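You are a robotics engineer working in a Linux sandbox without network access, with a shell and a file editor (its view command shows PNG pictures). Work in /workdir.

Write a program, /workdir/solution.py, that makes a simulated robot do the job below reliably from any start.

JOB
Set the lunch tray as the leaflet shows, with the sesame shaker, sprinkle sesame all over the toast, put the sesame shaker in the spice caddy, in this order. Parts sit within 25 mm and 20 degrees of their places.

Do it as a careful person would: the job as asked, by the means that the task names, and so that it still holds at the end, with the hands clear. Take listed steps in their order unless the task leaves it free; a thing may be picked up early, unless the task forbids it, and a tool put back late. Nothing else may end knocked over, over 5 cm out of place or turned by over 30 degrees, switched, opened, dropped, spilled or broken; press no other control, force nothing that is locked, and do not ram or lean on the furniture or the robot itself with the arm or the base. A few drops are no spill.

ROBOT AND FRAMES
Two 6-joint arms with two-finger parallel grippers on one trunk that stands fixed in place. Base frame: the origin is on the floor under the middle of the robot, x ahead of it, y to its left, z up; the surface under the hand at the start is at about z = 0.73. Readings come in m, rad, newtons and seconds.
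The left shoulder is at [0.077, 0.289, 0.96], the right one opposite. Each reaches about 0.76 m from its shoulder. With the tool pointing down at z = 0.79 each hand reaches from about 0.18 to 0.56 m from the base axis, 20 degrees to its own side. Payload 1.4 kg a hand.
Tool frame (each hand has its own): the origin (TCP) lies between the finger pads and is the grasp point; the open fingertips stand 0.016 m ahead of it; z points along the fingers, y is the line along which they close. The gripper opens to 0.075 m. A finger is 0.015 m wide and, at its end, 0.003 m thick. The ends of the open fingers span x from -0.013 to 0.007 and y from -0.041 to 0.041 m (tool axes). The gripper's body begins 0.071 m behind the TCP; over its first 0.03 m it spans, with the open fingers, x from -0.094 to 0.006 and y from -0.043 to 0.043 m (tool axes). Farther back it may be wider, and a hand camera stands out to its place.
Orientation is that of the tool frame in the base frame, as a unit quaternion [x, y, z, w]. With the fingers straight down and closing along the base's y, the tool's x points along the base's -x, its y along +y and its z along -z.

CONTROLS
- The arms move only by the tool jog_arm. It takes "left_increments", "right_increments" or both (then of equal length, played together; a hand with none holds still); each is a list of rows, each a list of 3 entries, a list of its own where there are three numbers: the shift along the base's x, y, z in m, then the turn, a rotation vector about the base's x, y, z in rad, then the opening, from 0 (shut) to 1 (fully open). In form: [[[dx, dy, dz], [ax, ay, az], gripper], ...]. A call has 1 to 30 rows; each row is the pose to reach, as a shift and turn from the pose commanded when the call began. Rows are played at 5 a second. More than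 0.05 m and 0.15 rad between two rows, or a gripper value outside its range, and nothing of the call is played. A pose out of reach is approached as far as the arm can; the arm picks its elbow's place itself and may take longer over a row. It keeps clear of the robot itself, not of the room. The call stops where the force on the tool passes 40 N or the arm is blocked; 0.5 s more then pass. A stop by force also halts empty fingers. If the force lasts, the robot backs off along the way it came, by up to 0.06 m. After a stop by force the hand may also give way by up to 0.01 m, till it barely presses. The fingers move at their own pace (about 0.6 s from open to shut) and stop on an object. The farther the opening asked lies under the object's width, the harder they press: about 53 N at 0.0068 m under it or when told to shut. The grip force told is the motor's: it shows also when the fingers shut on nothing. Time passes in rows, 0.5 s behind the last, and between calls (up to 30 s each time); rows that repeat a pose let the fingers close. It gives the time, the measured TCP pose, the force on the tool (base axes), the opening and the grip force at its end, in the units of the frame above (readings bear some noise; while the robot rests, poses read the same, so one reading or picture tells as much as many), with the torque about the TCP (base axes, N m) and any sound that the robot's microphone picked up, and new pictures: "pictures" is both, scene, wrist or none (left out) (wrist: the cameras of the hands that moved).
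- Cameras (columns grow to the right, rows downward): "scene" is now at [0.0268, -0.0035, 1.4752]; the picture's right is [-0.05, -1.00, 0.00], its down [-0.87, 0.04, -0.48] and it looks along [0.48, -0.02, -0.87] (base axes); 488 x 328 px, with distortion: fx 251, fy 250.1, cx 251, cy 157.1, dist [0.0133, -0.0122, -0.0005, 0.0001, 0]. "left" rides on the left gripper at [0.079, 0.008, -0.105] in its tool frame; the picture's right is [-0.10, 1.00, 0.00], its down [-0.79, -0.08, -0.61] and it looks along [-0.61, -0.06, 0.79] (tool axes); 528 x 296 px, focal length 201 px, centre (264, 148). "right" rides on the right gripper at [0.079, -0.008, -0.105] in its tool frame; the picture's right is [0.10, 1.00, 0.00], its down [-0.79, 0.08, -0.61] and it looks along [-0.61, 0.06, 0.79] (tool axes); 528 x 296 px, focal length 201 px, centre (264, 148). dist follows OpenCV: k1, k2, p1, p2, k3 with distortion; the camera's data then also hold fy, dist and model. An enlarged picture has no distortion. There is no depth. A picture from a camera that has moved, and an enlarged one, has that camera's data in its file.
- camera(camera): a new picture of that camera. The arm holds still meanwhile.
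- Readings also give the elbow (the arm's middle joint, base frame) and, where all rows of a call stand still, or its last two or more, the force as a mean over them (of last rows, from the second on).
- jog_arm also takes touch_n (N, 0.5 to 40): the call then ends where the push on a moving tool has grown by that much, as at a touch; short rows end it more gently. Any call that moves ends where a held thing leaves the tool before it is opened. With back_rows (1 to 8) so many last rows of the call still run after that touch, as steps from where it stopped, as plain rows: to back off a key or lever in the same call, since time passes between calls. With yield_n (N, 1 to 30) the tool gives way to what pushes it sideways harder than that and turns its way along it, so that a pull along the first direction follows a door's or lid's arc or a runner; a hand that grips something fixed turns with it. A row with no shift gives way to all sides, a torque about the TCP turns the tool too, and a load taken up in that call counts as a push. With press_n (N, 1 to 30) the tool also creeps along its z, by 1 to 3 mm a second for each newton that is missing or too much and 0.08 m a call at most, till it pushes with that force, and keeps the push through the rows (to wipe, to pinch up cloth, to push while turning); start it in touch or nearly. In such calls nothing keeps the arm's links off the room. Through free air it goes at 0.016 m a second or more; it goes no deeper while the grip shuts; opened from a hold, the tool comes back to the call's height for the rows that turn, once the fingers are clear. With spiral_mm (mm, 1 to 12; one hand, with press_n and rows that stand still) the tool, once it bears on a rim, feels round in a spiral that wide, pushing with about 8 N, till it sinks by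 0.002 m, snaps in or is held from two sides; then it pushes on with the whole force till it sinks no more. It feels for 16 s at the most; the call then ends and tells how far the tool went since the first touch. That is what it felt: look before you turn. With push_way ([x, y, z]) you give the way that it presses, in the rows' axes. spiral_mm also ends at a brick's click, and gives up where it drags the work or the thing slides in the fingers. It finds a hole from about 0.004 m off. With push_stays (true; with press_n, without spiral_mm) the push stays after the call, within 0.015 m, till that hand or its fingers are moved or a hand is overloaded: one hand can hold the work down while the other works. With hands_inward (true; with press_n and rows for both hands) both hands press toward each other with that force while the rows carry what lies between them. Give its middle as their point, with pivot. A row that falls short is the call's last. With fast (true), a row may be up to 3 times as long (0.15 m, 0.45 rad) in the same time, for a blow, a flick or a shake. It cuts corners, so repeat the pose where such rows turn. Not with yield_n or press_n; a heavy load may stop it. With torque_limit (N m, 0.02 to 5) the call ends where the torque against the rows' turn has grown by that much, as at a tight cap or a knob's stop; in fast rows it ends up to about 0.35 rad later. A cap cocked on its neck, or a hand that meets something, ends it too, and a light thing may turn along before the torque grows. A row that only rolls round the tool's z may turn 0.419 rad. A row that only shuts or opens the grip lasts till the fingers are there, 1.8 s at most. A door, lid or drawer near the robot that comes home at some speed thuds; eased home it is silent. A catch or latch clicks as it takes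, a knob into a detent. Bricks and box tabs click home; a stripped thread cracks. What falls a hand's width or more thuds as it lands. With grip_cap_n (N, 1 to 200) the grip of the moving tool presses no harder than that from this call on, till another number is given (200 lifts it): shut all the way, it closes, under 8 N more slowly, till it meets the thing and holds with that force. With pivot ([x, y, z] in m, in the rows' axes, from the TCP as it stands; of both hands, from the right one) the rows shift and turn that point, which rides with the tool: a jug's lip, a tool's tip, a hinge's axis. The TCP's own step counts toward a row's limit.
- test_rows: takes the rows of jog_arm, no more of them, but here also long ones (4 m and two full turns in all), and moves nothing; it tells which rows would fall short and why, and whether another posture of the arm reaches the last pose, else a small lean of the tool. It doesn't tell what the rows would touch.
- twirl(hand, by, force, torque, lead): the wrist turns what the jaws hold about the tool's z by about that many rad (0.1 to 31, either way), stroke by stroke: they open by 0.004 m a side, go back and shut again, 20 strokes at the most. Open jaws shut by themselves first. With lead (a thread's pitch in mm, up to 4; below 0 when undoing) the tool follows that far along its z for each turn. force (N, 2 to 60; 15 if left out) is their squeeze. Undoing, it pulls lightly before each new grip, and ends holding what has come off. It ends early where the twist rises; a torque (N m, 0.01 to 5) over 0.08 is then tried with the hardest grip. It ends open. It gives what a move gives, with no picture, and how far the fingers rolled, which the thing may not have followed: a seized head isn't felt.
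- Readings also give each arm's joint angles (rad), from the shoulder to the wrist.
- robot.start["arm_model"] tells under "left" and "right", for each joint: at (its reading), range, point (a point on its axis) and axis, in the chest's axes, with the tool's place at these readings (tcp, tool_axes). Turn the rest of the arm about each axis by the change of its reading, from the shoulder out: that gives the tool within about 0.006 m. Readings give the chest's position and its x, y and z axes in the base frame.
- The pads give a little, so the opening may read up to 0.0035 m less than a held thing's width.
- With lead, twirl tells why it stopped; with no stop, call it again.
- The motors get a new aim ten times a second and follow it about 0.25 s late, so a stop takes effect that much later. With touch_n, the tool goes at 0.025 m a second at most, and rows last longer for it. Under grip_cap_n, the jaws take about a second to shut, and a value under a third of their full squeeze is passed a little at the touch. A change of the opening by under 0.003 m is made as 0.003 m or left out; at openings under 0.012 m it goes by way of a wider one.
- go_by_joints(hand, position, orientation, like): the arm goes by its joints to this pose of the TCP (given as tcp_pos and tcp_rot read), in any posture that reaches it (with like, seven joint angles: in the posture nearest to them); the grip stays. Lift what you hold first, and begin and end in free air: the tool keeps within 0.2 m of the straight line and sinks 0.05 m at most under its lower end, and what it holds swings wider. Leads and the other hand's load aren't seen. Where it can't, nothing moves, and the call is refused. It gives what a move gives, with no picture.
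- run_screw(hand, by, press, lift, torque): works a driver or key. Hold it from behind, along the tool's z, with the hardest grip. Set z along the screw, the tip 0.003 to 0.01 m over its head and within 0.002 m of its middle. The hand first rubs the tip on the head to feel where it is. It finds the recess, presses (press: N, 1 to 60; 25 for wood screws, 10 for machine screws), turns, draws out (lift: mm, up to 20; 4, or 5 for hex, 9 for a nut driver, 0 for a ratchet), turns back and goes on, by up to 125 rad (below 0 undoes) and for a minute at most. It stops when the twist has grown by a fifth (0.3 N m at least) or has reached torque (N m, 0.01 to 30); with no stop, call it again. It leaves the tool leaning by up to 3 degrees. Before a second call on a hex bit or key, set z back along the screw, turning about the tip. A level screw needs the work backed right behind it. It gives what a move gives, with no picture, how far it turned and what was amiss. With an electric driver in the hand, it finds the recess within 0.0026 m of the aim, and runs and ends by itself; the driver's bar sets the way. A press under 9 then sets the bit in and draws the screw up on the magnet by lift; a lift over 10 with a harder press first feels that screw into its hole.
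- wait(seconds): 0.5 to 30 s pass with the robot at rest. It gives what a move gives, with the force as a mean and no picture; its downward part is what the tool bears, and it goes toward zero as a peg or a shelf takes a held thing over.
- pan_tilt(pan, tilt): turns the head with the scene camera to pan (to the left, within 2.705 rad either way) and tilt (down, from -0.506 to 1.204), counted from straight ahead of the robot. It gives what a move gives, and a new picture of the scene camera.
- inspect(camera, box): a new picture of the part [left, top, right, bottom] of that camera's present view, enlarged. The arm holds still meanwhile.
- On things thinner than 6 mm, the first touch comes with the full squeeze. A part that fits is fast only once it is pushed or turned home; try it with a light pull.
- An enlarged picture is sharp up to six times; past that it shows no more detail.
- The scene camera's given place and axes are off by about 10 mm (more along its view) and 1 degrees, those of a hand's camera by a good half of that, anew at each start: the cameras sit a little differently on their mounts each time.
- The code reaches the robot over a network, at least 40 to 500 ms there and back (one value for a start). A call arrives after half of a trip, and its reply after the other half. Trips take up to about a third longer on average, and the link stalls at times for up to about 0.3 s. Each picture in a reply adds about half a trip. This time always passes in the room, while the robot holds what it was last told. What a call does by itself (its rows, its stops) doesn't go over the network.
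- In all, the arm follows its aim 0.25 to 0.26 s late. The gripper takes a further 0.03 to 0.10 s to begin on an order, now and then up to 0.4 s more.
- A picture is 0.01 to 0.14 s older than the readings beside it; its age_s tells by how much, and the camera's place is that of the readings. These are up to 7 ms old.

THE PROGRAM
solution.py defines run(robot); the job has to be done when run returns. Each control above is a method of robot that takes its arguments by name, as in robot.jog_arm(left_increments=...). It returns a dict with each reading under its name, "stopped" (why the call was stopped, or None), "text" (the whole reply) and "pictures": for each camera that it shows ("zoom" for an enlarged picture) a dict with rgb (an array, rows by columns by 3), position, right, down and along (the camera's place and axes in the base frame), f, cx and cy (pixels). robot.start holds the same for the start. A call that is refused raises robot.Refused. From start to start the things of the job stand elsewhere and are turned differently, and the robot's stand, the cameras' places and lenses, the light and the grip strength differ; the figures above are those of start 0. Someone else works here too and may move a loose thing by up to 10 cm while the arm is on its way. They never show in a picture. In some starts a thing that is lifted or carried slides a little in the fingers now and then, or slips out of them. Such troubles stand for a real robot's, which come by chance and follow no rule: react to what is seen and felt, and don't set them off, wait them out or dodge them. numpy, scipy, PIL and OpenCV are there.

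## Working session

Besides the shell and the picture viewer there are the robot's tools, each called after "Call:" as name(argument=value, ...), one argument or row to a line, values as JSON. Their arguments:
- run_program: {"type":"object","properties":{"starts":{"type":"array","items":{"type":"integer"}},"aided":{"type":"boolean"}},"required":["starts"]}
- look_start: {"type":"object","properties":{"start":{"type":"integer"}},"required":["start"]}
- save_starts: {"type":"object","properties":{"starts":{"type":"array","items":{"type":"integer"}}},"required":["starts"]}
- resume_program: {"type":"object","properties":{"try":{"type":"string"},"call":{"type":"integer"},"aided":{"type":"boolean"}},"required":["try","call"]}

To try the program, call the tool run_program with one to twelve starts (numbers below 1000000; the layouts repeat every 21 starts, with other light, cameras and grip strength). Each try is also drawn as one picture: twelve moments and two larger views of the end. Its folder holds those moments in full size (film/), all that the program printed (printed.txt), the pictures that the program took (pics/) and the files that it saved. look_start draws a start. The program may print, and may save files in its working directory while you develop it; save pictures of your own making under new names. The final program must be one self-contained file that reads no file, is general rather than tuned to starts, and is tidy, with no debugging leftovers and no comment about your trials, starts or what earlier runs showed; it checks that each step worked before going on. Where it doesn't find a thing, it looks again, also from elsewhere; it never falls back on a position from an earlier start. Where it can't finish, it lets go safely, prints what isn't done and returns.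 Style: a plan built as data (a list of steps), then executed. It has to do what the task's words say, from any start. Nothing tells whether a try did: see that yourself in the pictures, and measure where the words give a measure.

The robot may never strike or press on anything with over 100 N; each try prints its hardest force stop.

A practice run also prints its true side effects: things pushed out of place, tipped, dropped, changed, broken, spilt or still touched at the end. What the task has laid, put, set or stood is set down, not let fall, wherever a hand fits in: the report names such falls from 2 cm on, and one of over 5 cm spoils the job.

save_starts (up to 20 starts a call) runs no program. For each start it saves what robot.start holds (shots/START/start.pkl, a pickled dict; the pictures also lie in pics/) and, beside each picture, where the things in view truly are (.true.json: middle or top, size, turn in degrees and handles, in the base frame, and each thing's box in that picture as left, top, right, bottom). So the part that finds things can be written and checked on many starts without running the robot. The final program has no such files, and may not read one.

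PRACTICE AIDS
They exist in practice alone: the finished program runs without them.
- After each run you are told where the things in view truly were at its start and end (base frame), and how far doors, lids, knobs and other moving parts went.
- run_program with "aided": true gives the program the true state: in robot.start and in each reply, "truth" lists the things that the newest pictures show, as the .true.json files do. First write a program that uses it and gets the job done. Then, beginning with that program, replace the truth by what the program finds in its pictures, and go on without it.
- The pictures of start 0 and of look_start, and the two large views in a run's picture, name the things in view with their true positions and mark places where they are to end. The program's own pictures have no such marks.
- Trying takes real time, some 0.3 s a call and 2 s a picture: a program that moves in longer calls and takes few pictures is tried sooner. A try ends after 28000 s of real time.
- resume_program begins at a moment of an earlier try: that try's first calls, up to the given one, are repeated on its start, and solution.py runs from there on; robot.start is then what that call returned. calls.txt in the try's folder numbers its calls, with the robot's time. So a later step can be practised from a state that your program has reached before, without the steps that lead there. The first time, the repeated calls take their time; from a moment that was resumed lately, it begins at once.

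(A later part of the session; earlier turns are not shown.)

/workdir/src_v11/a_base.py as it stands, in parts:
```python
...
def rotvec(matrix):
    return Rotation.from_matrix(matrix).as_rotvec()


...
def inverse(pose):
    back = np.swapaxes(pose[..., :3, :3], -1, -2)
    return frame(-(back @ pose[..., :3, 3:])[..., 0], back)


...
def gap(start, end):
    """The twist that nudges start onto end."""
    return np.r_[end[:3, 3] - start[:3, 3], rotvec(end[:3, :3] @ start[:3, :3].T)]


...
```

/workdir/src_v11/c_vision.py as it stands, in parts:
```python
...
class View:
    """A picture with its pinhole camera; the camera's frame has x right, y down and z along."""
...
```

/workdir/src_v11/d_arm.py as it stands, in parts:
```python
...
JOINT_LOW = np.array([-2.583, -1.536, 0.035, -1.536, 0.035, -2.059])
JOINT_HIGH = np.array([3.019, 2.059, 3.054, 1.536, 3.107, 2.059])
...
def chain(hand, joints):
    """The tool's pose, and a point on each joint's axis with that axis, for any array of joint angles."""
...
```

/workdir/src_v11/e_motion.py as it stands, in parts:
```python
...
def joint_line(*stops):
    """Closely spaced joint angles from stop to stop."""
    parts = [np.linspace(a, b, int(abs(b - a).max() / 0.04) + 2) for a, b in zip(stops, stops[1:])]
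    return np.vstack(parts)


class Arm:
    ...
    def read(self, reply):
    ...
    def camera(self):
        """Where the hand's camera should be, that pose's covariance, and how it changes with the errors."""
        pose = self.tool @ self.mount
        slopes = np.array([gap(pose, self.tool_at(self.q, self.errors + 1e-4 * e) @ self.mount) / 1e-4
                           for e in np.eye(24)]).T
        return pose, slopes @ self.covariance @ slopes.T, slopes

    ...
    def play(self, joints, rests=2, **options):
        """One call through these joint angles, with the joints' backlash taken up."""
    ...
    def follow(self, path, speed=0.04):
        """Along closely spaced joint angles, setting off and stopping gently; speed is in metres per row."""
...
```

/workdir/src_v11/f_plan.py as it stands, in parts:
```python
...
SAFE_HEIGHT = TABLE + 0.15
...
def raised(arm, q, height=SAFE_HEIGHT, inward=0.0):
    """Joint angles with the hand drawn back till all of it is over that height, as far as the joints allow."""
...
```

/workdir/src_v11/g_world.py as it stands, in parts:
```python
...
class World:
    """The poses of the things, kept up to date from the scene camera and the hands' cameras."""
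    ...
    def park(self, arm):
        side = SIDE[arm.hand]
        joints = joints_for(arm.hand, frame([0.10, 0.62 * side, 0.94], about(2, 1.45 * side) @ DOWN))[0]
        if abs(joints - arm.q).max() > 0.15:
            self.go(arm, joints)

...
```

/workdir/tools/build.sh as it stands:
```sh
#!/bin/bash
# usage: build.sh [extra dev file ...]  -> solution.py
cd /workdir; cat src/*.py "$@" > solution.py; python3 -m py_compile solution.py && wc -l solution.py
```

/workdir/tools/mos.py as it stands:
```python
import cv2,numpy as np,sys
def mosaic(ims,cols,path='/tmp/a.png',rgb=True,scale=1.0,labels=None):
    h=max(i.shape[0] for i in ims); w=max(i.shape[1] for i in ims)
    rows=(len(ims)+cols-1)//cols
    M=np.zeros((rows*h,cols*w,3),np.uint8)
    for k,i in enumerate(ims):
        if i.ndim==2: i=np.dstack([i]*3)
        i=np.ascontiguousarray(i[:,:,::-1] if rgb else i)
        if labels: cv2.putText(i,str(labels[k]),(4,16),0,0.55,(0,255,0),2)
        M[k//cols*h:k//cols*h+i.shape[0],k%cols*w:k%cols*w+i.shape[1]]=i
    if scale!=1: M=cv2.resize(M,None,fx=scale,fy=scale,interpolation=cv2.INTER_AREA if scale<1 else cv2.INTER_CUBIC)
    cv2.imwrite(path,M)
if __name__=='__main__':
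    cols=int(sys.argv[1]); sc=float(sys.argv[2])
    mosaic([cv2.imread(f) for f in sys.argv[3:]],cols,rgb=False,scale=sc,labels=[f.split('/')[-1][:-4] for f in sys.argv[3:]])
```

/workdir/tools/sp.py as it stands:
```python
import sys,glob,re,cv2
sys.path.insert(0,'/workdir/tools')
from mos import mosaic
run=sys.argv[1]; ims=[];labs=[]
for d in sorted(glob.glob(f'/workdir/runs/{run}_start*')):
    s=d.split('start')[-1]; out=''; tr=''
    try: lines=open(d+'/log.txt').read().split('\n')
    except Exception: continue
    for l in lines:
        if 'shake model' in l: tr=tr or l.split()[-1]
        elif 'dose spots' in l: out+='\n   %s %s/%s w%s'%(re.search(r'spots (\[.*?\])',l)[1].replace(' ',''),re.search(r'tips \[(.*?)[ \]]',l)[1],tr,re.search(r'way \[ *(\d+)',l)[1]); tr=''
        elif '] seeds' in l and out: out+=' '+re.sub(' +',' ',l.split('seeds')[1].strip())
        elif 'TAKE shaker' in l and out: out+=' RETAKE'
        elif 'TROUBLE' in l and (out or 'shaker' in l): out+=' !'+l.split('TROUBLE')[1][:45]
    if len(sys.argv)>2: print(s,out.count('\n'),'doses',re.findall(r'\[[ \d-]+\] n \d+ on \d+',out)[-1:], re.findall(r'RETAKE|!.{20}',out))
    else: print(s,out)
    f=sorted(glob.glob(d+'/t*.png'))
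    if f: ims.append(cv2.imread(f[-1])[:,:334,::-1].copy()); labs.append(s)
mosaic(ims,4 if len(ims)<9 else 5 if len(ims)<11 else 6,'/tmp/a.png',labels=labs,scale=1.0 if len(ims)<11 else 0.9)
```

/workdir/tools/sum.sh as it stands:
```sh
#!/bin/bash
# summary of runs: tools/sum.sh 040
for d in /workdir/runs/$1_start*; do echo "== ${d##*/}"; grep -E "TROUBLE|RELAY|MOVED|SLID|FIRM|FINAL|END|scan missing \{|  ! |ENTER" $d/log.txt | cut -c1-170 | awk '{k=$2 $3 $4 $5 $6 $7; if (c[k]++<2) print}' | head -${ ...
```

```bash
cd /workdir; tools/sum.sh 062 | grep FINAL | cut -c1-260; python3 tools/sp.py 062 short | tail -30; cat dev/log.py
```

```text
[421] FINAL pla[0 0] bow[-1  2] sal[-3 -1] mil[ 0 -1] man[ 5 -2] jel[-2  2] spo[2 2]
[489] FINAL pla[0 1] bow[-1  9] sal[0 0] mil[ 1 -1] man[-4  2] jel[2 2] spo[ 0 -1]
[569] FINAL pla[1 1] bow[0 0] sal[0 3] mil[0 1] man[5 2] jel[-1  2] spo[4 2]
[534] FINAL pla[-2  3] bow[ 1 -1] sal[ 2 -2] mil[-2  1] man[ 0 -4] jel[ 4 -1] spo[4 1]
[598] FINAL pla[3 0] bow[-1  5] sal[0 1] mil[-1 -4] man[1 1] jel[-2  0] spo[1 2]
[442] FINAL pla[ 3 -2] bow[0 1] sal[-1  3] mil[-2  3] man[-1 -2] jel[-2  0] spo[3 0]
[491] FINAL pla[-1  0] bow[0 1] sal[ 1 -1] mil[0 0] man[ 2 -5] jel[ 3 -3] spo[ 7 -1]
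[461] FINAL pla[ 0 -2] bow[-1 -1] sal[-1  2] mil[ 2 -1] man[ 0 -2] jel[ 2 -3] spo[4 1]
[499] FINAL pla[4 3] bow[ 2 -3] sal[ 3 -2] mil[ 0 -3] man[ 5 -1] jel[-1  3] spo[0 1]
[442] FINAL pla[3 0] bow[-1  2] sal[-2  2] mil[-2  0] man[0 2] jel[-4  3] spo[3 0]
[502] FINAL pla[3 0] bow[-2 -2] sal[-1  1] mil[-4  1] man[ 0 -2] jel[1 3] spo[2 3]
[432] FINAL pla[-2  1] bow[-4 -4] sal[ 2 -1] mil[-2  1] man[-1  1] jel[0 1] spo[ 1 -2]
149 2 doses ['[18 19 22 21 36 18 28 28 33] n 445 on 311'] []
152 2 doses ['[29 32 26 20 30 34 27 23 48] n 650 on 385'] []
156 5 doses ['[56 39 16 18 32 17 23 23 40] n 588 on 386'] ['RETAKE', "! the shaker isn't wh", 'RETAKE']
158 4 doses ['[18 28 25 23 19 18 29 26 31] n 519 on 324'] []
159 3 doses ['[24 34 20 27 20 23 29 28 31] n 478 on 343'] []
160 2 doses ['[20 21 33 33 24 39 29 28 29] n 526 on 349'] []
161 2 doses ['[44 18 18 21 29 23 37 17 27] n 501 on 327'] ["! the shaker isn't wh", '! the left arm was st', "! the shaker isn't fo", '! the left arm was st', "! the shaker isn't fo", 'RETAKE']
162 3 doses ['[22 33 28 26 26 23 22 29 33] n 464 on 320'] []
163 4 doses ['[19 35 21 35 24 43 36 33 29] n 548 on 370'] []
164 3 doses ['[28 30 31 19 35 28 18 42 33] n 554 on 361'] []
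165 3 doses ['[35 23 23 27 28 20 16 19 36] n 444 on 337'] []
166 2 doses ['[35 22 28 25 31 23 33 26 42] n 545 on 364'] []

# ---- dev logging (not part of the final program)
import pickle,sys,traceback,time
NAMES={'tray':'lunch tray','plate':'toast plate','bowl':'goulash bowl','salad':'sprout salad dish','milk':'small milk pack','mandarin':'mandarin','jelly':'grape jelly cup','spoon':'school spoon','straw':'drinking straw','shaker':'sesame shaker','caddy':'caddy','toast':'honey toast','fallen shaker':'sesame shaker','fallen straw':'drinking straw','fallen milk':'small milk pack','fallen jelly':'grape jelly cup'}
np.set_printoptions(precision=1,suppress=True,linewidth=200)
LOG=open('log.txt','w'); STATE={'n':0,'truth':{},'pic':0,'clock':0}
def log(*a): print('[%d]'%STATE['n'],*a,file=LOG,flush=True)
def _tr(r):
    for t in r.get('truth',None) or []:
        old=STATE['truth'].get(t['name']); STATE['truth'][t['name']]=t
        if old and t['name']!='honey toast' and NAMES.get(STATE.get('last'))!=t['name']:
            a,b=(np.array(x.get('centre',x.get('top'))) for x in (old,t))
            if np.linalg.norm(a-b)>0.005: log('  MOVED',t['name'],a*1000,'->',b*1000,'tilt',t.get('tilt'),'yaw',old.get('yaw'),t.get('yaw'))
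T0=time.time(); WATCH=3000
class Watchdog(BaseException): pass
class Spy:
    def __init__(s,robot):
        s.r=robot; s.start=robot.start; s.Refused=robot.Refused; _tr(robot.start)
        if not all(h in s.start.get('pictures',{}) for h in SIDE):
            rs={h:robot.camera(camera=h) for h in SIDE}; s.start={**s.start,**rs['left'],'pictures':{h:rs[h]['pictures'][h] for h in SIDE}}
    def __getattr__(s,k):
        f=getattr(s.r,k)
        def g(**kw):
            if time.time()-T0>WATCH: log('WATCHDOG'); raise Watchdog()
            r=f(**kw); STATE['n']+=1; STATE['reply']=r; _tr(r)
            for h in SIDE:
                if h+'_force' in r: STATE[h]=np.array(r[h+'_force'])
            extra=[l for l in r.get('text','').split('\n') if not l.startswith(('left_','right_','clock','chest','head','left joints','right joints'))]
            if k not in('inspect','camera','pan_tilt','test_rows') and (extra or r.get('stopped')): log('  !',k,r.get('stopped'),' | '.join(extra)[:300])
            return r
        return g
def truth_of(n):
    t=STATE['truth'].get(NAMES.get(n))
    return '' if not t else 'TRUE %s z0 %s tilt %s yaw %s'%(t.get('centre',t.get('top')),t.get('foot_top_z',[0])[0],t.get('tilt'),t.get('yaw'))
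def overlay(view,poses,tag):
    im=np.clip(view.rgb,0,255).astype(np.uint8); im[view.blocked>0]=im[view.blocked>0]//4*3
    for name,col,pts,nrm in visible_edges(view,poses,list(poses)):
        for u in view.project(pts): cv2.circle(im,tuple(np.round(u*16).astype(int)),12,(0,255,255),-1,cv2.LINE_AA,4)
    cv2.putText(im,'%d %s'%(STATE['n'],tag),(4,28),0,0.45,(255,0,255),1,cv2.LINE_AA)
    cv2.imwrite('v%03d.jpg'%STATE['n'],im[...,::-1],[1,88])
def wrap_after(owner,name,after,before=None):
    f=getattr(owner,name) if not isinstance(owner,dict) else owner[name]
    def g(*a,**k):
        if before: before(*a,**k)
        out=f(*a,**k)
        if after: after(out,*a,**k)
        return out
    if isinstance(owner,dict): owner[name]=g
    else: setattr(owner,name,g)
G=globals()
def _ti(self,*a): Exception.__init__(self,*a); log('TROUBLE',str(self))
Trouble.__init__=_ti
def _hv(out,w,arm,box=None): STATE['view']=out; STATE['before']=arm.tool; STATE['fits']=[]
wrap_after(World,'hand_view',_hv)
def _fit(out,*a,**k): STATE.setdefault('fits',[]).append(out)
wrap_after(G,'fit',_fit)
_look0=World.look
def _look(w,arm,target=None):
    try: return _look0(w,arm,target)
    finally:
        d=gap(STATE['before'],arm.tool)*1000; n=arm.held or target; s=''; seen={}
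        for f in STATE['fits']: seen.update(f[1])
        if n in w.poses: s='%s pos %s tilt %.1f %s'%(n,w.poses[n][:3,3]*1000,np.degrees(tilt_of(w.poses[n])),truth_of(n))
        log('look',arm.hand[0],target,'d',d.round().astype(int),' '.join('%s %.2f/%d'%(k[:3],*v) for k,v in seen.items() if v[1]),'|',s)
        overlay(STATE['view'],w.shaped(),str(n))
World.look=_look
def _se(out,w,arm):
    m=STATE['fits'][-1][0]['milk']; st=arm.tool@inverse(arm.grip); v=STATE['view']
    cv2.imwrite('e%03d.png'%STATE['n'],cv2.getRectSubPix(np.clip(v.rgb,0,255).astype(np.uint8),(140,140),tuple(v.project(apply(m,[0,0,MILK_TOP]))))[...,::-1])
    t=STATE['truth'].get(NAMES['straw'])
    log('end',out[0]*1000,'read z %.1f seen z %.1f'%((st-w.poses['milk'])[2,3]*1000-72,(st-m)[2,3]*1000-72),'F',STATE[arm.hand],t and 'true z %.0f tilt %s'%(t['foot_top_z'][0]*1000-806,t['tilt']))
wrap_after(G,'straw_end',_se)
wrap_after(G,'enter_hole',lambda out,*a: log('ENTER',out))
wrap_after(G,'sticks_out',lambda out,*a: log('sticks_out',out))
def _scan(out,w,view,names,camera=None):
    pickle.dump(dict(jpg=cv2.imencode('.jpg',np.clip(view.rgb,0,255).astype(np.uint8),[1,97])[1],blocked=np.packbits(view.blocked>0),pose=view.pose,f=view.f,centre=view.centre,poses=dict(w.poses),truth=dict(STATE['truth']),missing=set(w.missing)),open('s%03d.pkl'%STATE['n'],'wb'))
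    log('scan missing',w.missing or '',' '.join('%s%.2f'%(k[:3],v) for k,v in STATE.pop('sc',{}).items())); overlay(view,{k:v for k,v in w.poses.items() if k in SHAPES},'scan')
wrap_after(World,'scan',_scan)
def _det(out,view,name,*a,**k): STATE.setdefault('sc',{})[name]=out[0]
wrap_after(G,'detect',_det)
def _reach(out,arm,tool,*a,**k):
    e=gap(arm.tool,tool)*1000
    if np.linalg.norm(e[:3])>2.5 or abs(STATE[arm.hand]).max()>7: log('  reach err',e,'F',STATE[arm.hand])
wrap_after(Arm,'reach',_reach)
def _fing(out,arm,opening,force=200):
  if not 0.005<opening<0.011 or arm.squeeze>0.3: log('  fingers %.3f'%opening,'width %.4f'%arm.width,'grip',STATE['reply'][arm.hand+'_grip_force'],'F',STATE[arm.hand])
wrap_after(Arm,'fingers',_fing)
def _mount(out,view,tool,width): log('mount',None if out is None else gap(inverse(tool)@view.given,out)*1000)
wrap_after(G,'fit_mount',_mount)
def _take(w,name,c): STATE['last']=None; log('TAKE',name,c.arm.hand,'tilt %.0f'%(180-np.degrees(tilt_of(c.grip))),'at',c.grip[:3,3]*1000,'cock',rotvec(c.cock[:3,:3]).round(2).tolist(),'cost %.1f'%c.cost,'cpu %.0f'%time.process_time())
wrap_after(G,'grasp',None,_take)
def _hov(w,arm,*a,**k): STATE['last']=arm.held
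wrap_after(G,'hover',None,_hov)
wrap_after(G,'choose_relay',lambda out,*a,**k: log('RELAY',None if out is None else out[:3,3]*1000))
wrap_after(G,'carry_route',lambda out,*a,**k: STATE.__setitem__('way',out))
wrap_after(G,'travel',lambda out,w,arm,g: out and log('  travel heights',(STATE['way'][2]-TABLE)*1000,'cost %.2f'%STATE['way'][0]))
def _specks(out,plan):
    im=np.clip(plan,0,255).astype(np.uint8); raw=im.copy()
    for u in out: im[u[1],u[0]]=(0,255,255)
    cv2.imwrite('t%03d.png'%STATE['n'],np.hstack([raw,im])[...,::-1]); STATE['specks']=out
wrap_after(G,'specks',_specks)
def _bare(out,w):
    t=w.poses['toast']; s=STATE['specks']*0.0006+t[:2,3]-0.1; s=s[np.linalg.norm(s-w.poses['plate'][:2,3],axis=1)<0.083]
    on=(abs((s-t[:2,3])@t[:2,:2])<[0.058,0.052]).all(1); old=STATE.get('seeds'); STATE['seeds']=s; txt=''
    log('seeds',out,'n',len(s),'on',on.sum(),txt)
wrap_after(World,'seed_counts',_bare)
def _cl(out,*a): STATE['cl']=out
wrap_after(G,'cleared',_cl)
def _dose(out,w,arm,way,spots,tips):
    log('  dose spots',spots,'tips',np.degrees(tips),'way',np.degrees(way),'mouth',((apply(STATE['cl'][1:],[MOUTH])[:,0,2]-w.poses['toast'][2,3]-0.02)*1000).round())
wrap_after(G,'dose',_dose)
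def _bp(out,views,name,point,poses,top):
    pose=out[1]; log('best_pose',len(views),'%.2f'%out[0],apply(pose,FALLS[name].length/2*UP)*1000,'tilt %.0f head %.0f'%(np.degrees(tilt_of(pose)),np.degrees(np.arctan2(pose[1,2],pose[0,2]))),truth_of(name))
    if len(views)>1:
        ims=[]
        for v in views:
            u=v.project(point); k=v.f/np.linalg.norm(point-v.pose[:3,3])*0.17; im=np.clip(v.rgb,0,255).astype(np.uint8)
            im=cv2.resize(cv2.getRectSubPix(im,(int(k),int(k)),tuple(u)),(260,260))
            for _,_,pts in FALLS[name].looks: cv2.polylines(im,[cv2.convexHull(np.int32((v.project(apply(pose,pts))-u)*260/int(k)+130))],True,(0,255,255),1)
            ims.append(im)
        cv2.imwrite('f%03d.jpg'%STATE['n'],np.hstack(ims)[...,::-1])
        pickle.dump(dict(views=[dict(jpg=cv2.imencode('.jpg',np.clip(v.rgb,0,255).astype(np.uint8),[1,97])[1],blocked=np.packbits(v.blocked>0),pose=v.pose,f=v.f,centre=v.centre) for v in views],name=name,point=point,poses=dict(poses),top=top,truth=dict(STATE['truth'])),open('f%03d.pkl'%STATE['n'],'wb'))
wrap_after(G,'best_pose',_bp)
def _slid(out,view,name,pose,tool):
    g=gap(pose,out)
    if np.linalg.norm(g)>0.004: log('  SLID',name,'dz %.0f swing %.0f'%(((out@inverse(pose)@tool)-tool)[2,3]*1000,np.degrees(g[3:]@tool[:3,1])))
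wrap_after(G,'slid',_slid)
wrap_after(G,'sits_firmly',lambda out,*a: out or log('  NOT FIRM'))
wrap_after(G,'lower_by_touch',None,lambda w,arm: log('BY TOUCH',arm.held,'width %.4f'%arm.width,arm.tool[:3,3]*1000))
wrap_after(G,'let_go',None,lambda w,arm,name,pose: log('  let go',name,arm.tool[:3,3]*1000,'F',STATE[arm.hand]))
wrap_after(G,'in_the_way',lambda out,*a: log('IN THE WAY',out))
_att0=attempt
def attempt(action,world,*a):
    def act(*b):
        try: action(*b)
        except Trouble: raise
        except Exception: log('TROUBLE CRASH',traceback.format_exc()[-700:]); raise
    return _att0(act,world,*a)
_run0=run
def run(robot):
    try: _run0(Spy(robot))
    except Watchdog: print('watchdog')
    except Exception: print(traceback.format_exc()[-600:])
    log('END cpu %.0f'%time.process_time())
    T=STATE['truth']
    if 'lunch tray' in T:
        t=T['lunch tray']; y=np.radians(t['yaw']); y=np.radians(-125)+wrap(y+np.radians(125),np.pi); tr=frame(t['centre'],about(2,y))
        log('FINAL',' '.join('%s%s'%(s.thing[:3],((apply(inverse(tr),T[NAMES[s.thing]]['centre'])-s.place)[:2]*1000).round().astype(int)) for s in LEAFLET if s.anchor=='tray' and NAMES[s.thing] in T))
```

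View /tmp/a.png

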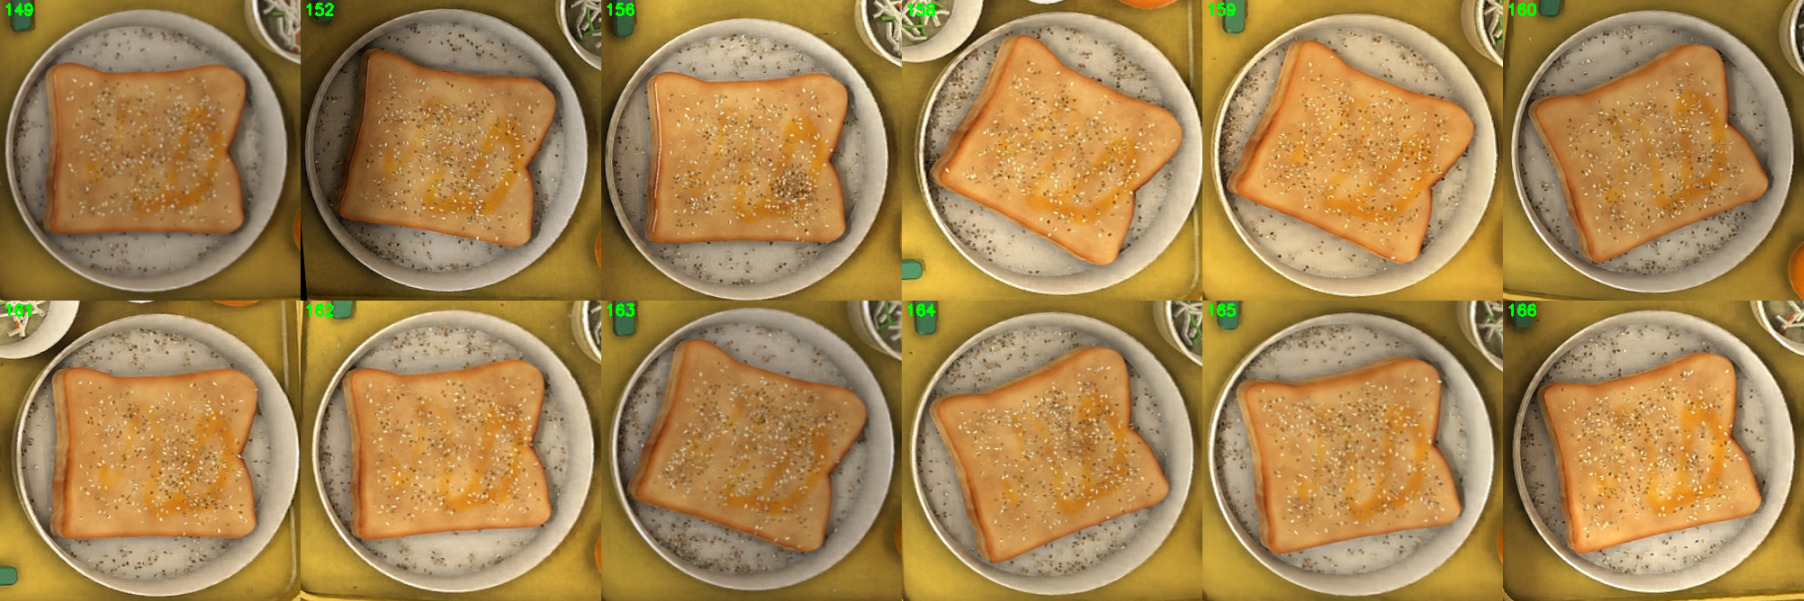

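```bash
cd /workdir; ls runs | tail -30; d=$(ls -d runs/062_start161); grep -n "TROUBLE" -B6 -A3 $d/log.txt | cut -c1-330 | head -90
```

```text
059_start59
059_start78
059_start91
060_start147
060_start148
060_start149
060_start150
060_start151
060_start152
060_start153
060_start154
060_start155
060_start156
060_start157
060_start158
061_start13
061_start5
062_start149
062_start152
062_start156
062_start158
062_start159
062_start160
062_start161
062_start162
062_start163
062_start164
062_start165
062_start166
063_start161
129-[373] look r tray d [-1  0 -1 -2  2  1] tra 0.96/28 pla 1.00/20 bow 0.89/64 jel 0.32/38 man 1.00/19 sal 1.00/9 cad 0.98/47 spo 1.00/47 | spoon pos [354.6  97.6 752.6] tilt 0.9 TRUE [0.343, 0.092, 0.753] z0 0.743 tilt 5 yaw 177.0
130-[376]   let go spoon [404.6  91.3 753.4] F [ 1.   0.6 10. ]
131-[377]   fingers 0.024 width 0.0235 grip 0.2 F [-3.1 -3.1  7.8]
132-[386] sticks_out True
133-[386] scan missing  tra0.88 lea1.00 pla0.85 toa0.73 bow0.75 mil0.82 jel0.93 man0.96 sal0.95 spo0.99 sha0.70 cad0.80
134-[386] TAKE shaker left tilt 47 at [-0.2  0.8 54.1] cock [0.0, 0.0, 0.0] cost 5.7 cpu 44
135:[388] TROUBLE the shaker isn't where it was
136-[388] look l shaker d [0 0 0 0 0 0] sha 0.00/20 cad 0.13/30 | shaker pos [626.8 268.9 730. ] tilt 0.0 TRUE [0.618, 0.26, 0.773] z0 0.73 tilt 0 yaw 6.0
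137-[389]   ! jog_arm stopped in row 2 (left hand): the force on the tool passed its limit at 40 N (the readings are from after the stop); the commanded pose is now the measured one stops so far: 1, the hardest at 40 N | stopped in row 2 (left hand): the force on the tool passed its limit at 40 N (the readings are from after the
138:[389] TROUBLE the left arm was stopped: stopped in row 2 (left hand): the force on the tool passed its limit at 40 N (the readings are from after the stop); the commanded pose is now the measured one
139:[389] TROUBLE the shaker isn't found
140-[390]   ! jog_arm stopped in row 3 (left hand): the force on the tool passed its limit at 40 N (the readings are from after the stop); the commanded pose is now the measured one stops so far: 2, the hardest at 40 N | stopped in row 3 (left hand): the force on the tool passed its limit at 40 N (the readings are from after the
141:[390] TROUBLE the left arm was stopped: stopped in row 3 (left hand): the force on the tool passed its limit at 40 N (the readings are from after the stop); the commanded pose is now the measured one
142:[390] TROUBLE the shaker isn't found
143-[391]   ! jog_arm None stops so far: 2, the hardest at 40 N
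144-[397] sticks_out True
145-[397] scan missing  tra0.87 lea1.00 pla0.84 toa0.72 bow0.77 mil0.87 jel0.93 man0.96 sal0.95 spo0.99 sha0.70 cad0.79
```

```bash
cd /workdir; d=runs/062_start161; sed -n 385,392p $d/calls.txt | cut -c1-1500; ls $d | head -20; ls $d/film; cat dev/t_osc.py; cat runs/063_start161/printed.txt | tail -20
```

```text
385 730.3 s inspect
386 730.7 s inspect
387 739.9 s jog_arm
388 740.2 s camera
389 741.4 s jog_arm
390 742.6 s jog_arm
391 748.7 s jog_arm
392 749.0 s inspect
calls.txt
e261.png
e263.png
e265.png
e268.png
film
film.png
log.txt
pics
printed.txt
s010.pkl
s065.pkl
s099.pkl
s131.pkl
s172.pkl
s279.pkl
s310.pkl
s342.pkl
s386.pkl
s397.pkl
00_0s.png
01_52s.png
02_81s.png
03_122s.png
04_181s.png
05_227s.png
06_325s.png
07_409s.png
08_561s.png
09_779s.png
10_865s.png
11_969s.png

import pickle
def run(robot):
    np.set_printoptions(precision=3,suppress=True,linewidth=200)
    w=World(robot); w.survey(); arm=w.arms[0]
    for q in ([-0.34,0.9,1.19,0.86,0.75,1.83],[-0.36,1.0,0.9,1.05,0.75,1.75],[-0.36,1.15,0.6,1.2,0.75,1.7]):
        q=np.array(q); arm.opening=0.066
        try:
            arm.follow(joint_line(arm.q,q)); print('goal',q,'at',arm.q,arm.tool[:3,3])
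            for k in range(4):
                r=robot.camera(camera='left') if k==0 else robot.wait(seconds=0.5)
                print('  %.1f'%r['clock'],np.delete(r['left_joint angles'],2),r['left_force'])
            print(w.look(arm)); w.park(arm)
        except Trouble as e: print(e)
goal [-0.34  0.9   1.19  0.86  0.75  1.83] at [-0.339  0.902  1.185  0.852  0.756  1.831] [0.598 0.336 0.894]
Traceback (most recent call last):
  File "solution.py", line 2232, in run
    print('  %.1f'%r['clock'],np.delete(r['left_joint angles'],2),r['left_force'])
                   ~^^^^^^^^^
KeyError: 'clock'
```

View /workdir/runs/062_start161/v388.jpg

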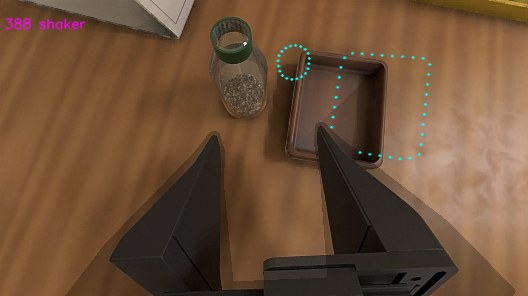

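```bash
cd /workdir; cat > solution.py <<'EOF'
import numpy as np, cv2
def run(robot):
    np.set_printoptions(precision=3,suppress=True,linewidth=200)
    print(robot.start['text'][:900])
    r=robot.camera(camera='left'); print(list(r.keys())); print(r['text'][:500]); print({k:v for k,v in r['pictures']['left'].items() if k!='rgb'})
    cv2.imwrite('l0.png',r['pictures']['left']['rgb'][...,::-1])
    for k in range(3):
        r=robot.wait(seconds=0.5)
        print('  %.1f'%r['clock'],np.delete(r['left_joint angles'],2),r['left_force'],r['left_ft_torque'],r['left_tcp_pos'])
    r=robot.camera(camera='left'); cv2.imwrite('l1.png',r['pictures']['left']['rgb'][...,::-1])
    r=robot.pan_tilt(pan=0.5,tilt=0.8); cv2.imwrite('s0.png',r['pictures']['scene']['rgb'][...,::-1])
    r=robot.inspect(camera='scene',box=[120,60,360,220]); cv2.imwrite('s1.png',r['pictures']['zoom']['rgb'][...,::-1])
EOF
```

```text
(no output)
```

Call:
resume_program(
  try="062_start161",
  call=387,
  aided=true,
)

```text
start 161: the program ran to its end; ended at 746 s after 7 calls; force stops 1, the hardest at 40 N; side effects: none; picture: runs/064_start161/film.png
truly, at the start (base frame, m): lunch tray middle [0.428, -0.021, 0.738], turned -3.0 degrees; toast plate middle [0.359, 0.262, 0.74], turned -90.0 degrees; goulash bowl middle [0.336, -0.262, 0.758], turned 83.0 degrees; sprout salad dish middle [0.473, -0.235, 0.747], turned 84.0 degrees; small milk pack middle [0.45, -0.401, 0.766], turned -104.0 degrees; mandarin middle [0.321, -0.41, 0.75], turned -110.0 degrees; grape jelly cup middle [0.684, -0.318, 0.747], turned -81.0 degrees; school spoon middle [0.52, -0.459, 0.746], turned -91.0 degrees; drinking straw middle [0.44, -0.324, 0.797], turned -105.0 degrees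; sesame shaker middle [0.618, 0.26, 0.773], turned 6.0 degrees; honey toast middle [0.36, 0.261, 0.743]; caddy top [0.533, 0.26, 0.735], turned -89.0 degrees; straw holder middle [0.44, -0.324, 0.747], turned -105.0 degrees; spoon rest middle [0.521, -0.451, 0.736], turned -91.0 degrees; spice caddy middle [0.533, 0.26, 0.741], turned -89.0 degrees
truly, at the end (base frame, m): lunch tray middle [0.428, -0.021, 0.738], turned -3.0 degrees; toast plate middle [0.503, 0.006, 0.744], turned -92.0 degrees; goulash bowl middle [0.323, 0.009, 0.762], turned 82.0 degrees; sprout salad dish middle [0.398, -0.101, 0.751], turned 95.0 degrees; small milk pack middle [0.289, -0.103, 0.77], turned -93.0 degrees; mandarin middle [0.555, -0.12, 0.754], turned -112.0 degrees; grape jelly cup middle [0.482, -0.12, 0.751], turned -69.0 degrees; school spoon middle [0.341, 0.092, 0.738], turned 178.0 degrees; drinking straw middle [0.289, -0.103, 0.799], turned -109.0 degrees; sesame shaker middle [0.618, 0.26, 0.773], turned 6.0 degrees; honey toast middle [0.503, 0.005, 0.747]; caddy top [0.533, 0.26, 0.735], turned -89.0 degrees; spice caddy middle [0.533, 0.26, 0.741], turned -89.0 degrees; school lunch leaflet middle [0.775, -0.009, 0.863], turned -95.0 degrees
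clock: 739.9
left_tcp_pos: [0.6163, 0.3425, 0.8464]
left_tcp_rot: [0.687, -0.597, 0.378, 0.171]
left_force: [-2.3, -3.3, -3.2]
left_mean force: [-5.06, -4.71, -2.14]
left_ft_torque: [0.49, -1.08, -0.04]
left_width: 0.066
left_grip_force: 0.0
left_joint angles: [-0.356, 1.379, 0.0, 0.483, 1.192, 0.719, 1.395]
left_elbow: [0.3222, 0.3971, 1.0102]
right_tcp_pos: [0.1015, -0.6171, 0.9404]
right_tcp_rot: [0.663, 0.749, 0.001, 0.001]
right_force: [0.3, -1.6, -1.0]
right_mean force: [0.58, -2.13, -0.05]
right_ft_torque: [0.01, 0.01, -0.04]
right_width: 0.0235
right_grip_force: 0.1
right_joint angles: [-1.443, 0.358, 0.0, 1.557, 1.225, 1.569, 0.007]
right_elbow: [0.074, -0.4121, 1.207]
left joints allow a turn about the tool's z of: [0.0, -0.524]
chest position: [-0.0002, -0.0, 0.9601]
chest axes: [[1.0, 0.0, 0.0], [0.0, 1.0, 0.0], [0.0, 0.0, 1.0]]
head pan, tilt: [-0.082, 1.0]
['stopped', 'text', 'taken', 'truth', 'pictures']
taken
{'position': array([0.576, 0.357, 0.971]), 'right': array([-0.947, -0.162, -0.276]), 'down': array([-0.122,  0.98 , -0.155]), 'along': array([ 0.296, -0.113, -0.949]), 'f': 201.1, 'cx': 264.0, 'cy': 148.0, 'age_s': 0.038}
  741.4 [-0.356  1.388  0.536  1.216  0.714  1.393] [-2.7, -1.3, -1.5] [-0.02, -0.02, 0.0] [0.6036, 0.3374, 0.8293]
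  742.6 [-0.356  1.381  0.534  1.201  0.714  1.393] [2.3, 1.6, -1.3] [-0.01, 0.02, -0.01] [0.6066, 0.3386, 0.8328]
  743.8 [-0.356  1.381  0.536  1.201  0.714  1.393] [3.6, 2.2, -1.0] [-0.05, -0.01, 0.0] [0.6067, 0.3386, 0.8329]
```

```bash
cd /workdir; cat > dev/t_osc.py <<'EOF'

def follow2(self, path, speed, k):
    path = np.vstack([self.q, np.clip(path, JOINT_LOW + 0.02, JOINT_HIGH - 0.02)])
    tools = chain(self.hand, path)[0]
    steps = np.max([np.linalg.norm(np.diff(tools[:, :3, 3], axis=0), axis=1),
                    0.35 * np.linalg.norm(rotvec(tools[1:, :3, :3] @ inverse(tools[:-1])[:, :3, :3]), axis=1),
                    k*abs(np.diff(path,axis=0)).max(1)],0)
    along = np.r_[0, np.cumsum(steps + 1e-9)]
    calls = int(along[-1] / (17 * speed)) + 1
    share = np.linspace(0, 1, int(1.5 * along[-1] / calls / speed) + 3)[1:]
    for j in range(calls):
        stations = (j + share ** 2 * (3 - 2 * share)) * along[-1] / calls
        Q=np.transpose([np.interp(stations, along, q) for q in path.T])
        r=self.play(Q, rests=2 * (j == calls - 1))
    return r,Q
def run(robot):
    np.set_printoptions(precision=3,suppress=True,linewidth=200)
    w=World(robot); arm=w.arms[0]; nominal=arm.mount.copy()
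    w.park(arm)
    qe=np.array([-0.356,1.381,0.535,1.201,0.714,1.393]); arm.opening=0.066
    for k in (0,0.25):
      for pull in (0.0,0.08,0.2):
        try:
            mid=raised(arm,qe,SAFE_HEIGHT,pull)
            r,Q=follow2(arm,joint_line(arm.q,raised(arm,arm.q),mid,qe),0.04,k)
            print(k,pull,'dq3',np.diff(Q[-7:,2]),'err',arm.q-qe,r['left_ft_torque'])
            for j in range(3):
                v=View(robot.camera(camera='left')['pictures']['left'])
                print('    ',(gap(chain('left',arm.q)[0]@nominal,v.given)*1000).round())
            arm.read(robot.wait(seconds=2))
        except Trouble as e: print(e)
        try: follow2(arm,joint_line(arm.q,raised(arm,qe,SAFE_HEIGHT,0.2)),0.02,0.3); w.park(arm)
        except Trouble as e: print(e)
EOF
tools/build.sh dev/t_osc.py; python3 tools/mos.py 2 1 runs/064_start161/l0.png runs/064_start161/l1.png runs/064_start161/s0.png runs/064_start161/s1.png
```

```text
2253 solution.py
```

View /tmp/a.png

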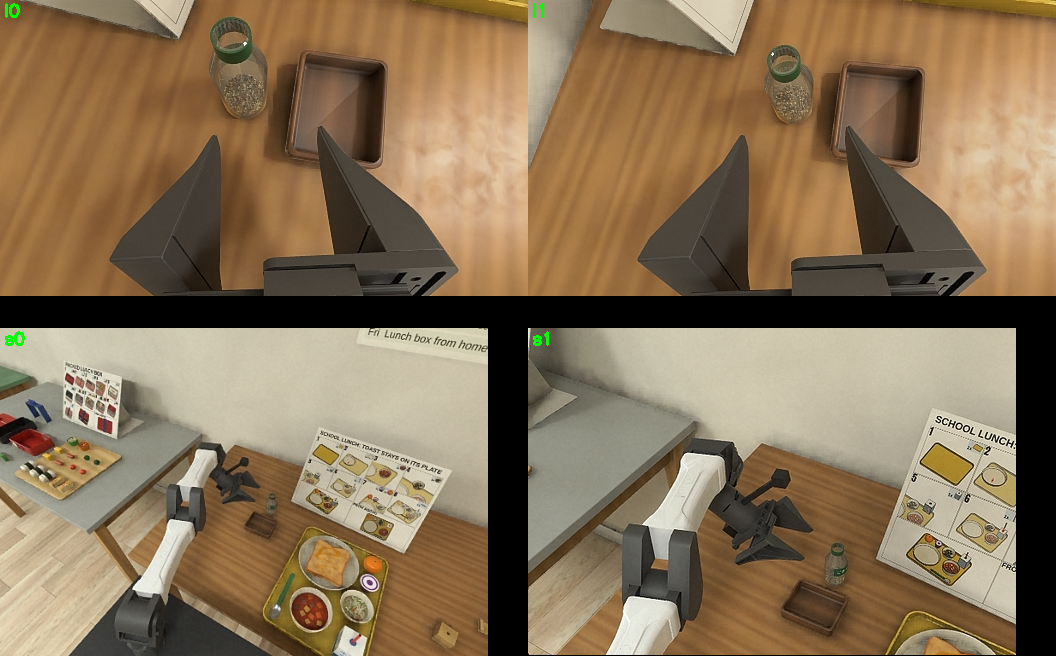

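Call:
run_program(
  starts=[161],
  aided=true,
)

```text
start 161: the program ran to its end; ended at 143 s after 51 calls; force stops 3, the hardest at 40 N; side effects: none; picture: runs/065_start161/film.png
truly, at the start (base frame, m): lunch tray middle [0.428, -0.021, 0.738], turned -3.0 degrees; toast plate middle [0.359, 0.262, 0.74], turned -90.0 degrees; goulash bowl middle [0.336, -0.262, 0.758], turned 83.0 degrees; sprout salad dish middle [0.473, -0.235, 0.747], turned 84.0 degrees; small milk pack middle [0.45, -0.401, 0.766], turned -104.0 degrees; mandarin middle [0.321, -0.41, 0.75], turned -110.0 degrees; grape jelly cup middle [0.684, -0.318, 0.747], turned -81.0 degrees; school spoon middle [0.52, -0.459, 0.746], turned -91.0 degrees; drinking straw middle [0.44, -0.324, 0.797], turned -105.0 degrees; sesame shaker middle [0.618, 0.26, 0.773], turned 6.0 degrees; honey toast middle [0.36, 0.261, 0.743]; caddy top [0.533, 0.26, 0.735], turned -89.0 degrees; straw holder middle [0.44, -0.324, 0.747], turned -105.0 degrees; spoon rest middle [0.521, -0.451, 0.736], turned -91.0 degrees; spice caddy middle [0.533, 0.26, 0.741], turned -89.0 degrees
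truly, at the end (base frame, m): lunch tray middle [0.428, -0.021, 0.738], turned -3.0 degrees; toast plate middle [0.359, 0.262, 0.74], turned -90.0 degrees; goulash bowl middle [0.336, -0.262, 0.758], turned 83.0 degrees; sprout salad dish middle [0.473, -0.235, 0.747], turned 84.0 degrees; small milk pack middle [0.45, -0.401, 0.766], turned -104.0 degrees; mandarin middle [0.321, -0.41, 0.75], turned -110.0 degrees; grape jelly cup middle [0.684, -0.318, 0.747], turned -81.0 degrees; school spoon middle [0.52, -0.459, 0.746], turned -91.0 degrees; drinking straw middle [0.44, -0.324, 0.797], turned -105.0 degrees; sesame shaker middle [0.618, 0.26, 0.773], turned 6.0 degrees; honey toast middle [0.36, 0.261, 0.743]; caddy top [0.533, 0.26, 0.735], turned -89.0 degrees; straw holder middle [0.44, -0.324, 0.747], turned -105.0 degrees; spoon rest middle [0.521, -0.451, 0.736], turned -91.0 degrees
0 0.0 dq3 [-0.046 -0.021  0.     0.     0.     0.   ] err [ 0.003  0.001 -0.018  0.003  0.003  0.008] [0.04, -0.03, 0.0]
     [-0. -2.  1.  1.  1.  0.]
     [-0. -2.  1.  1.  1.  0.]
     [-1. -2. -4. -6. 20.  0.]
0 0.08 dq3 [-0.127 -0.112 -0.093 -0.07  -0.045 -0.015] err [ 0.     0.01  -0.024 -0.018  0.012  0.008] [0.02, -0.01, 0.01]
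     [-0. -1. -1. -3. 11.  1.]
     [-1. -1. -1. -6. 18.  1.]
     [-1. -1. -1. -6. 18.  1.]
0 0.2 dq3 [-0.138 -0.123 -0.103 -0.079 -0.05  -0.017] err [ 0.     0.003 -0.018  0.01   0.016  0.002] [0.04, -0.05, -0.02]
     [-0. -1. -2.  1. -1.  1.]
     [ 0. -1. -2.  2. -3.  1.]
     [ 0. -1. -2.  2. -3.  1.]
0.25 0.0 dq3 [-0.043 -0.006  0.     0.     0.     0.   ] err [ 0.     0.001 -0.003 -0.005  0.009  0.002] [0.04, 0.05, -0.02]
     [-0. -1.  0. -0.  1.  1.]
     [-0. -1.  0. -0.  0.  1.]
     [-1. -1. -3. -5. 13.  1.]
0.25 0.08 dq3 [-0.102 -0.088 -0.071 -0.053 -0.033 -0.011] err [-0.002  0.014 -0.032 -0.011  0.012  0.007] [0.0, -0.01, 0.03]
     [-0. -1.  0.  0.  2.  0.]
     [-0. -1.  0.  0.  2.  0.]
     [-0. -1.  0.  0.  2.  0.]
0.25 0.2 dq3 [-0.134 -0.121 -0.103 -0.08  -0.052 -0.018] err [ 0.    -0.006  0.015 -0.011 -0.004  0.007] [0.08, 0.01, 0.0]
     [-0. -2.  0. -3. 10.  0.]
     [-0. -2.  0. -4. 12.  0.]
     [-0. -2.  0. -4. 12.  0.]
```

```bash
cd /workdir; cat > dev/t_osc.py <<'EOF'

def run(robot):
    np.set_printoptions(precision=3,suppress=True,linewidth=200)
    w=World(robot)
    for arm in w.arms: w.park(arm)
    for arm in w.arms:
      base=np.array([-0.45,1.15,0.535,1.3,0.9,1.2]); d=np.array([0,-0.5,1,-0.5,0,0]); out=[]
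      for q3 in (0.8,0.7,0.62,0.55,0.5):
        F=[]; stops=0
        for rep in range(2):
          try:
            arm.follow(joint_line(arm.q,base+d*0.6)); arm.follow(joint_line(arm.q,base+d*(q3-0.535)))
            for j in range(3):
                r=arm.read(robot.wait(seconds=1.5)); F.append(np.linalg.norm(r[arm.hand+'_force'])); stops+=bool(r['stopped'])
          except Trouble as e: stops+=10
        t=[l for l in r['text'].split('\n') if 'stops' in l]
        out.append('%.2f: F%.0f s%d %s'%(q3,max(F+[0]),stops,t[0][13:17] if t else ''))
      print(arm.hand,' | '.join(out))
      try: arm.follow(joint_line(arm.q,base+d*0.6)); w.park(arm)
      except Trouble as e: print(e)
EOF
tools/build.sh dev/t_osc.py; python3 - <<'EOF'
import sys; sys.path.insert(0,'/workdir')
import solution as S, numpy as np
for h in S.SIDE: print(S.chain(h,np.array([-0.45,1.15,0.535,1.3,0.9,1.2]))[0][:3,3])
EOF
```

```text
2240 solution.py
[0.59025562 0.40552629 0.92030169]
[ 0.59025562 -0.40552629  0.92030169]
```

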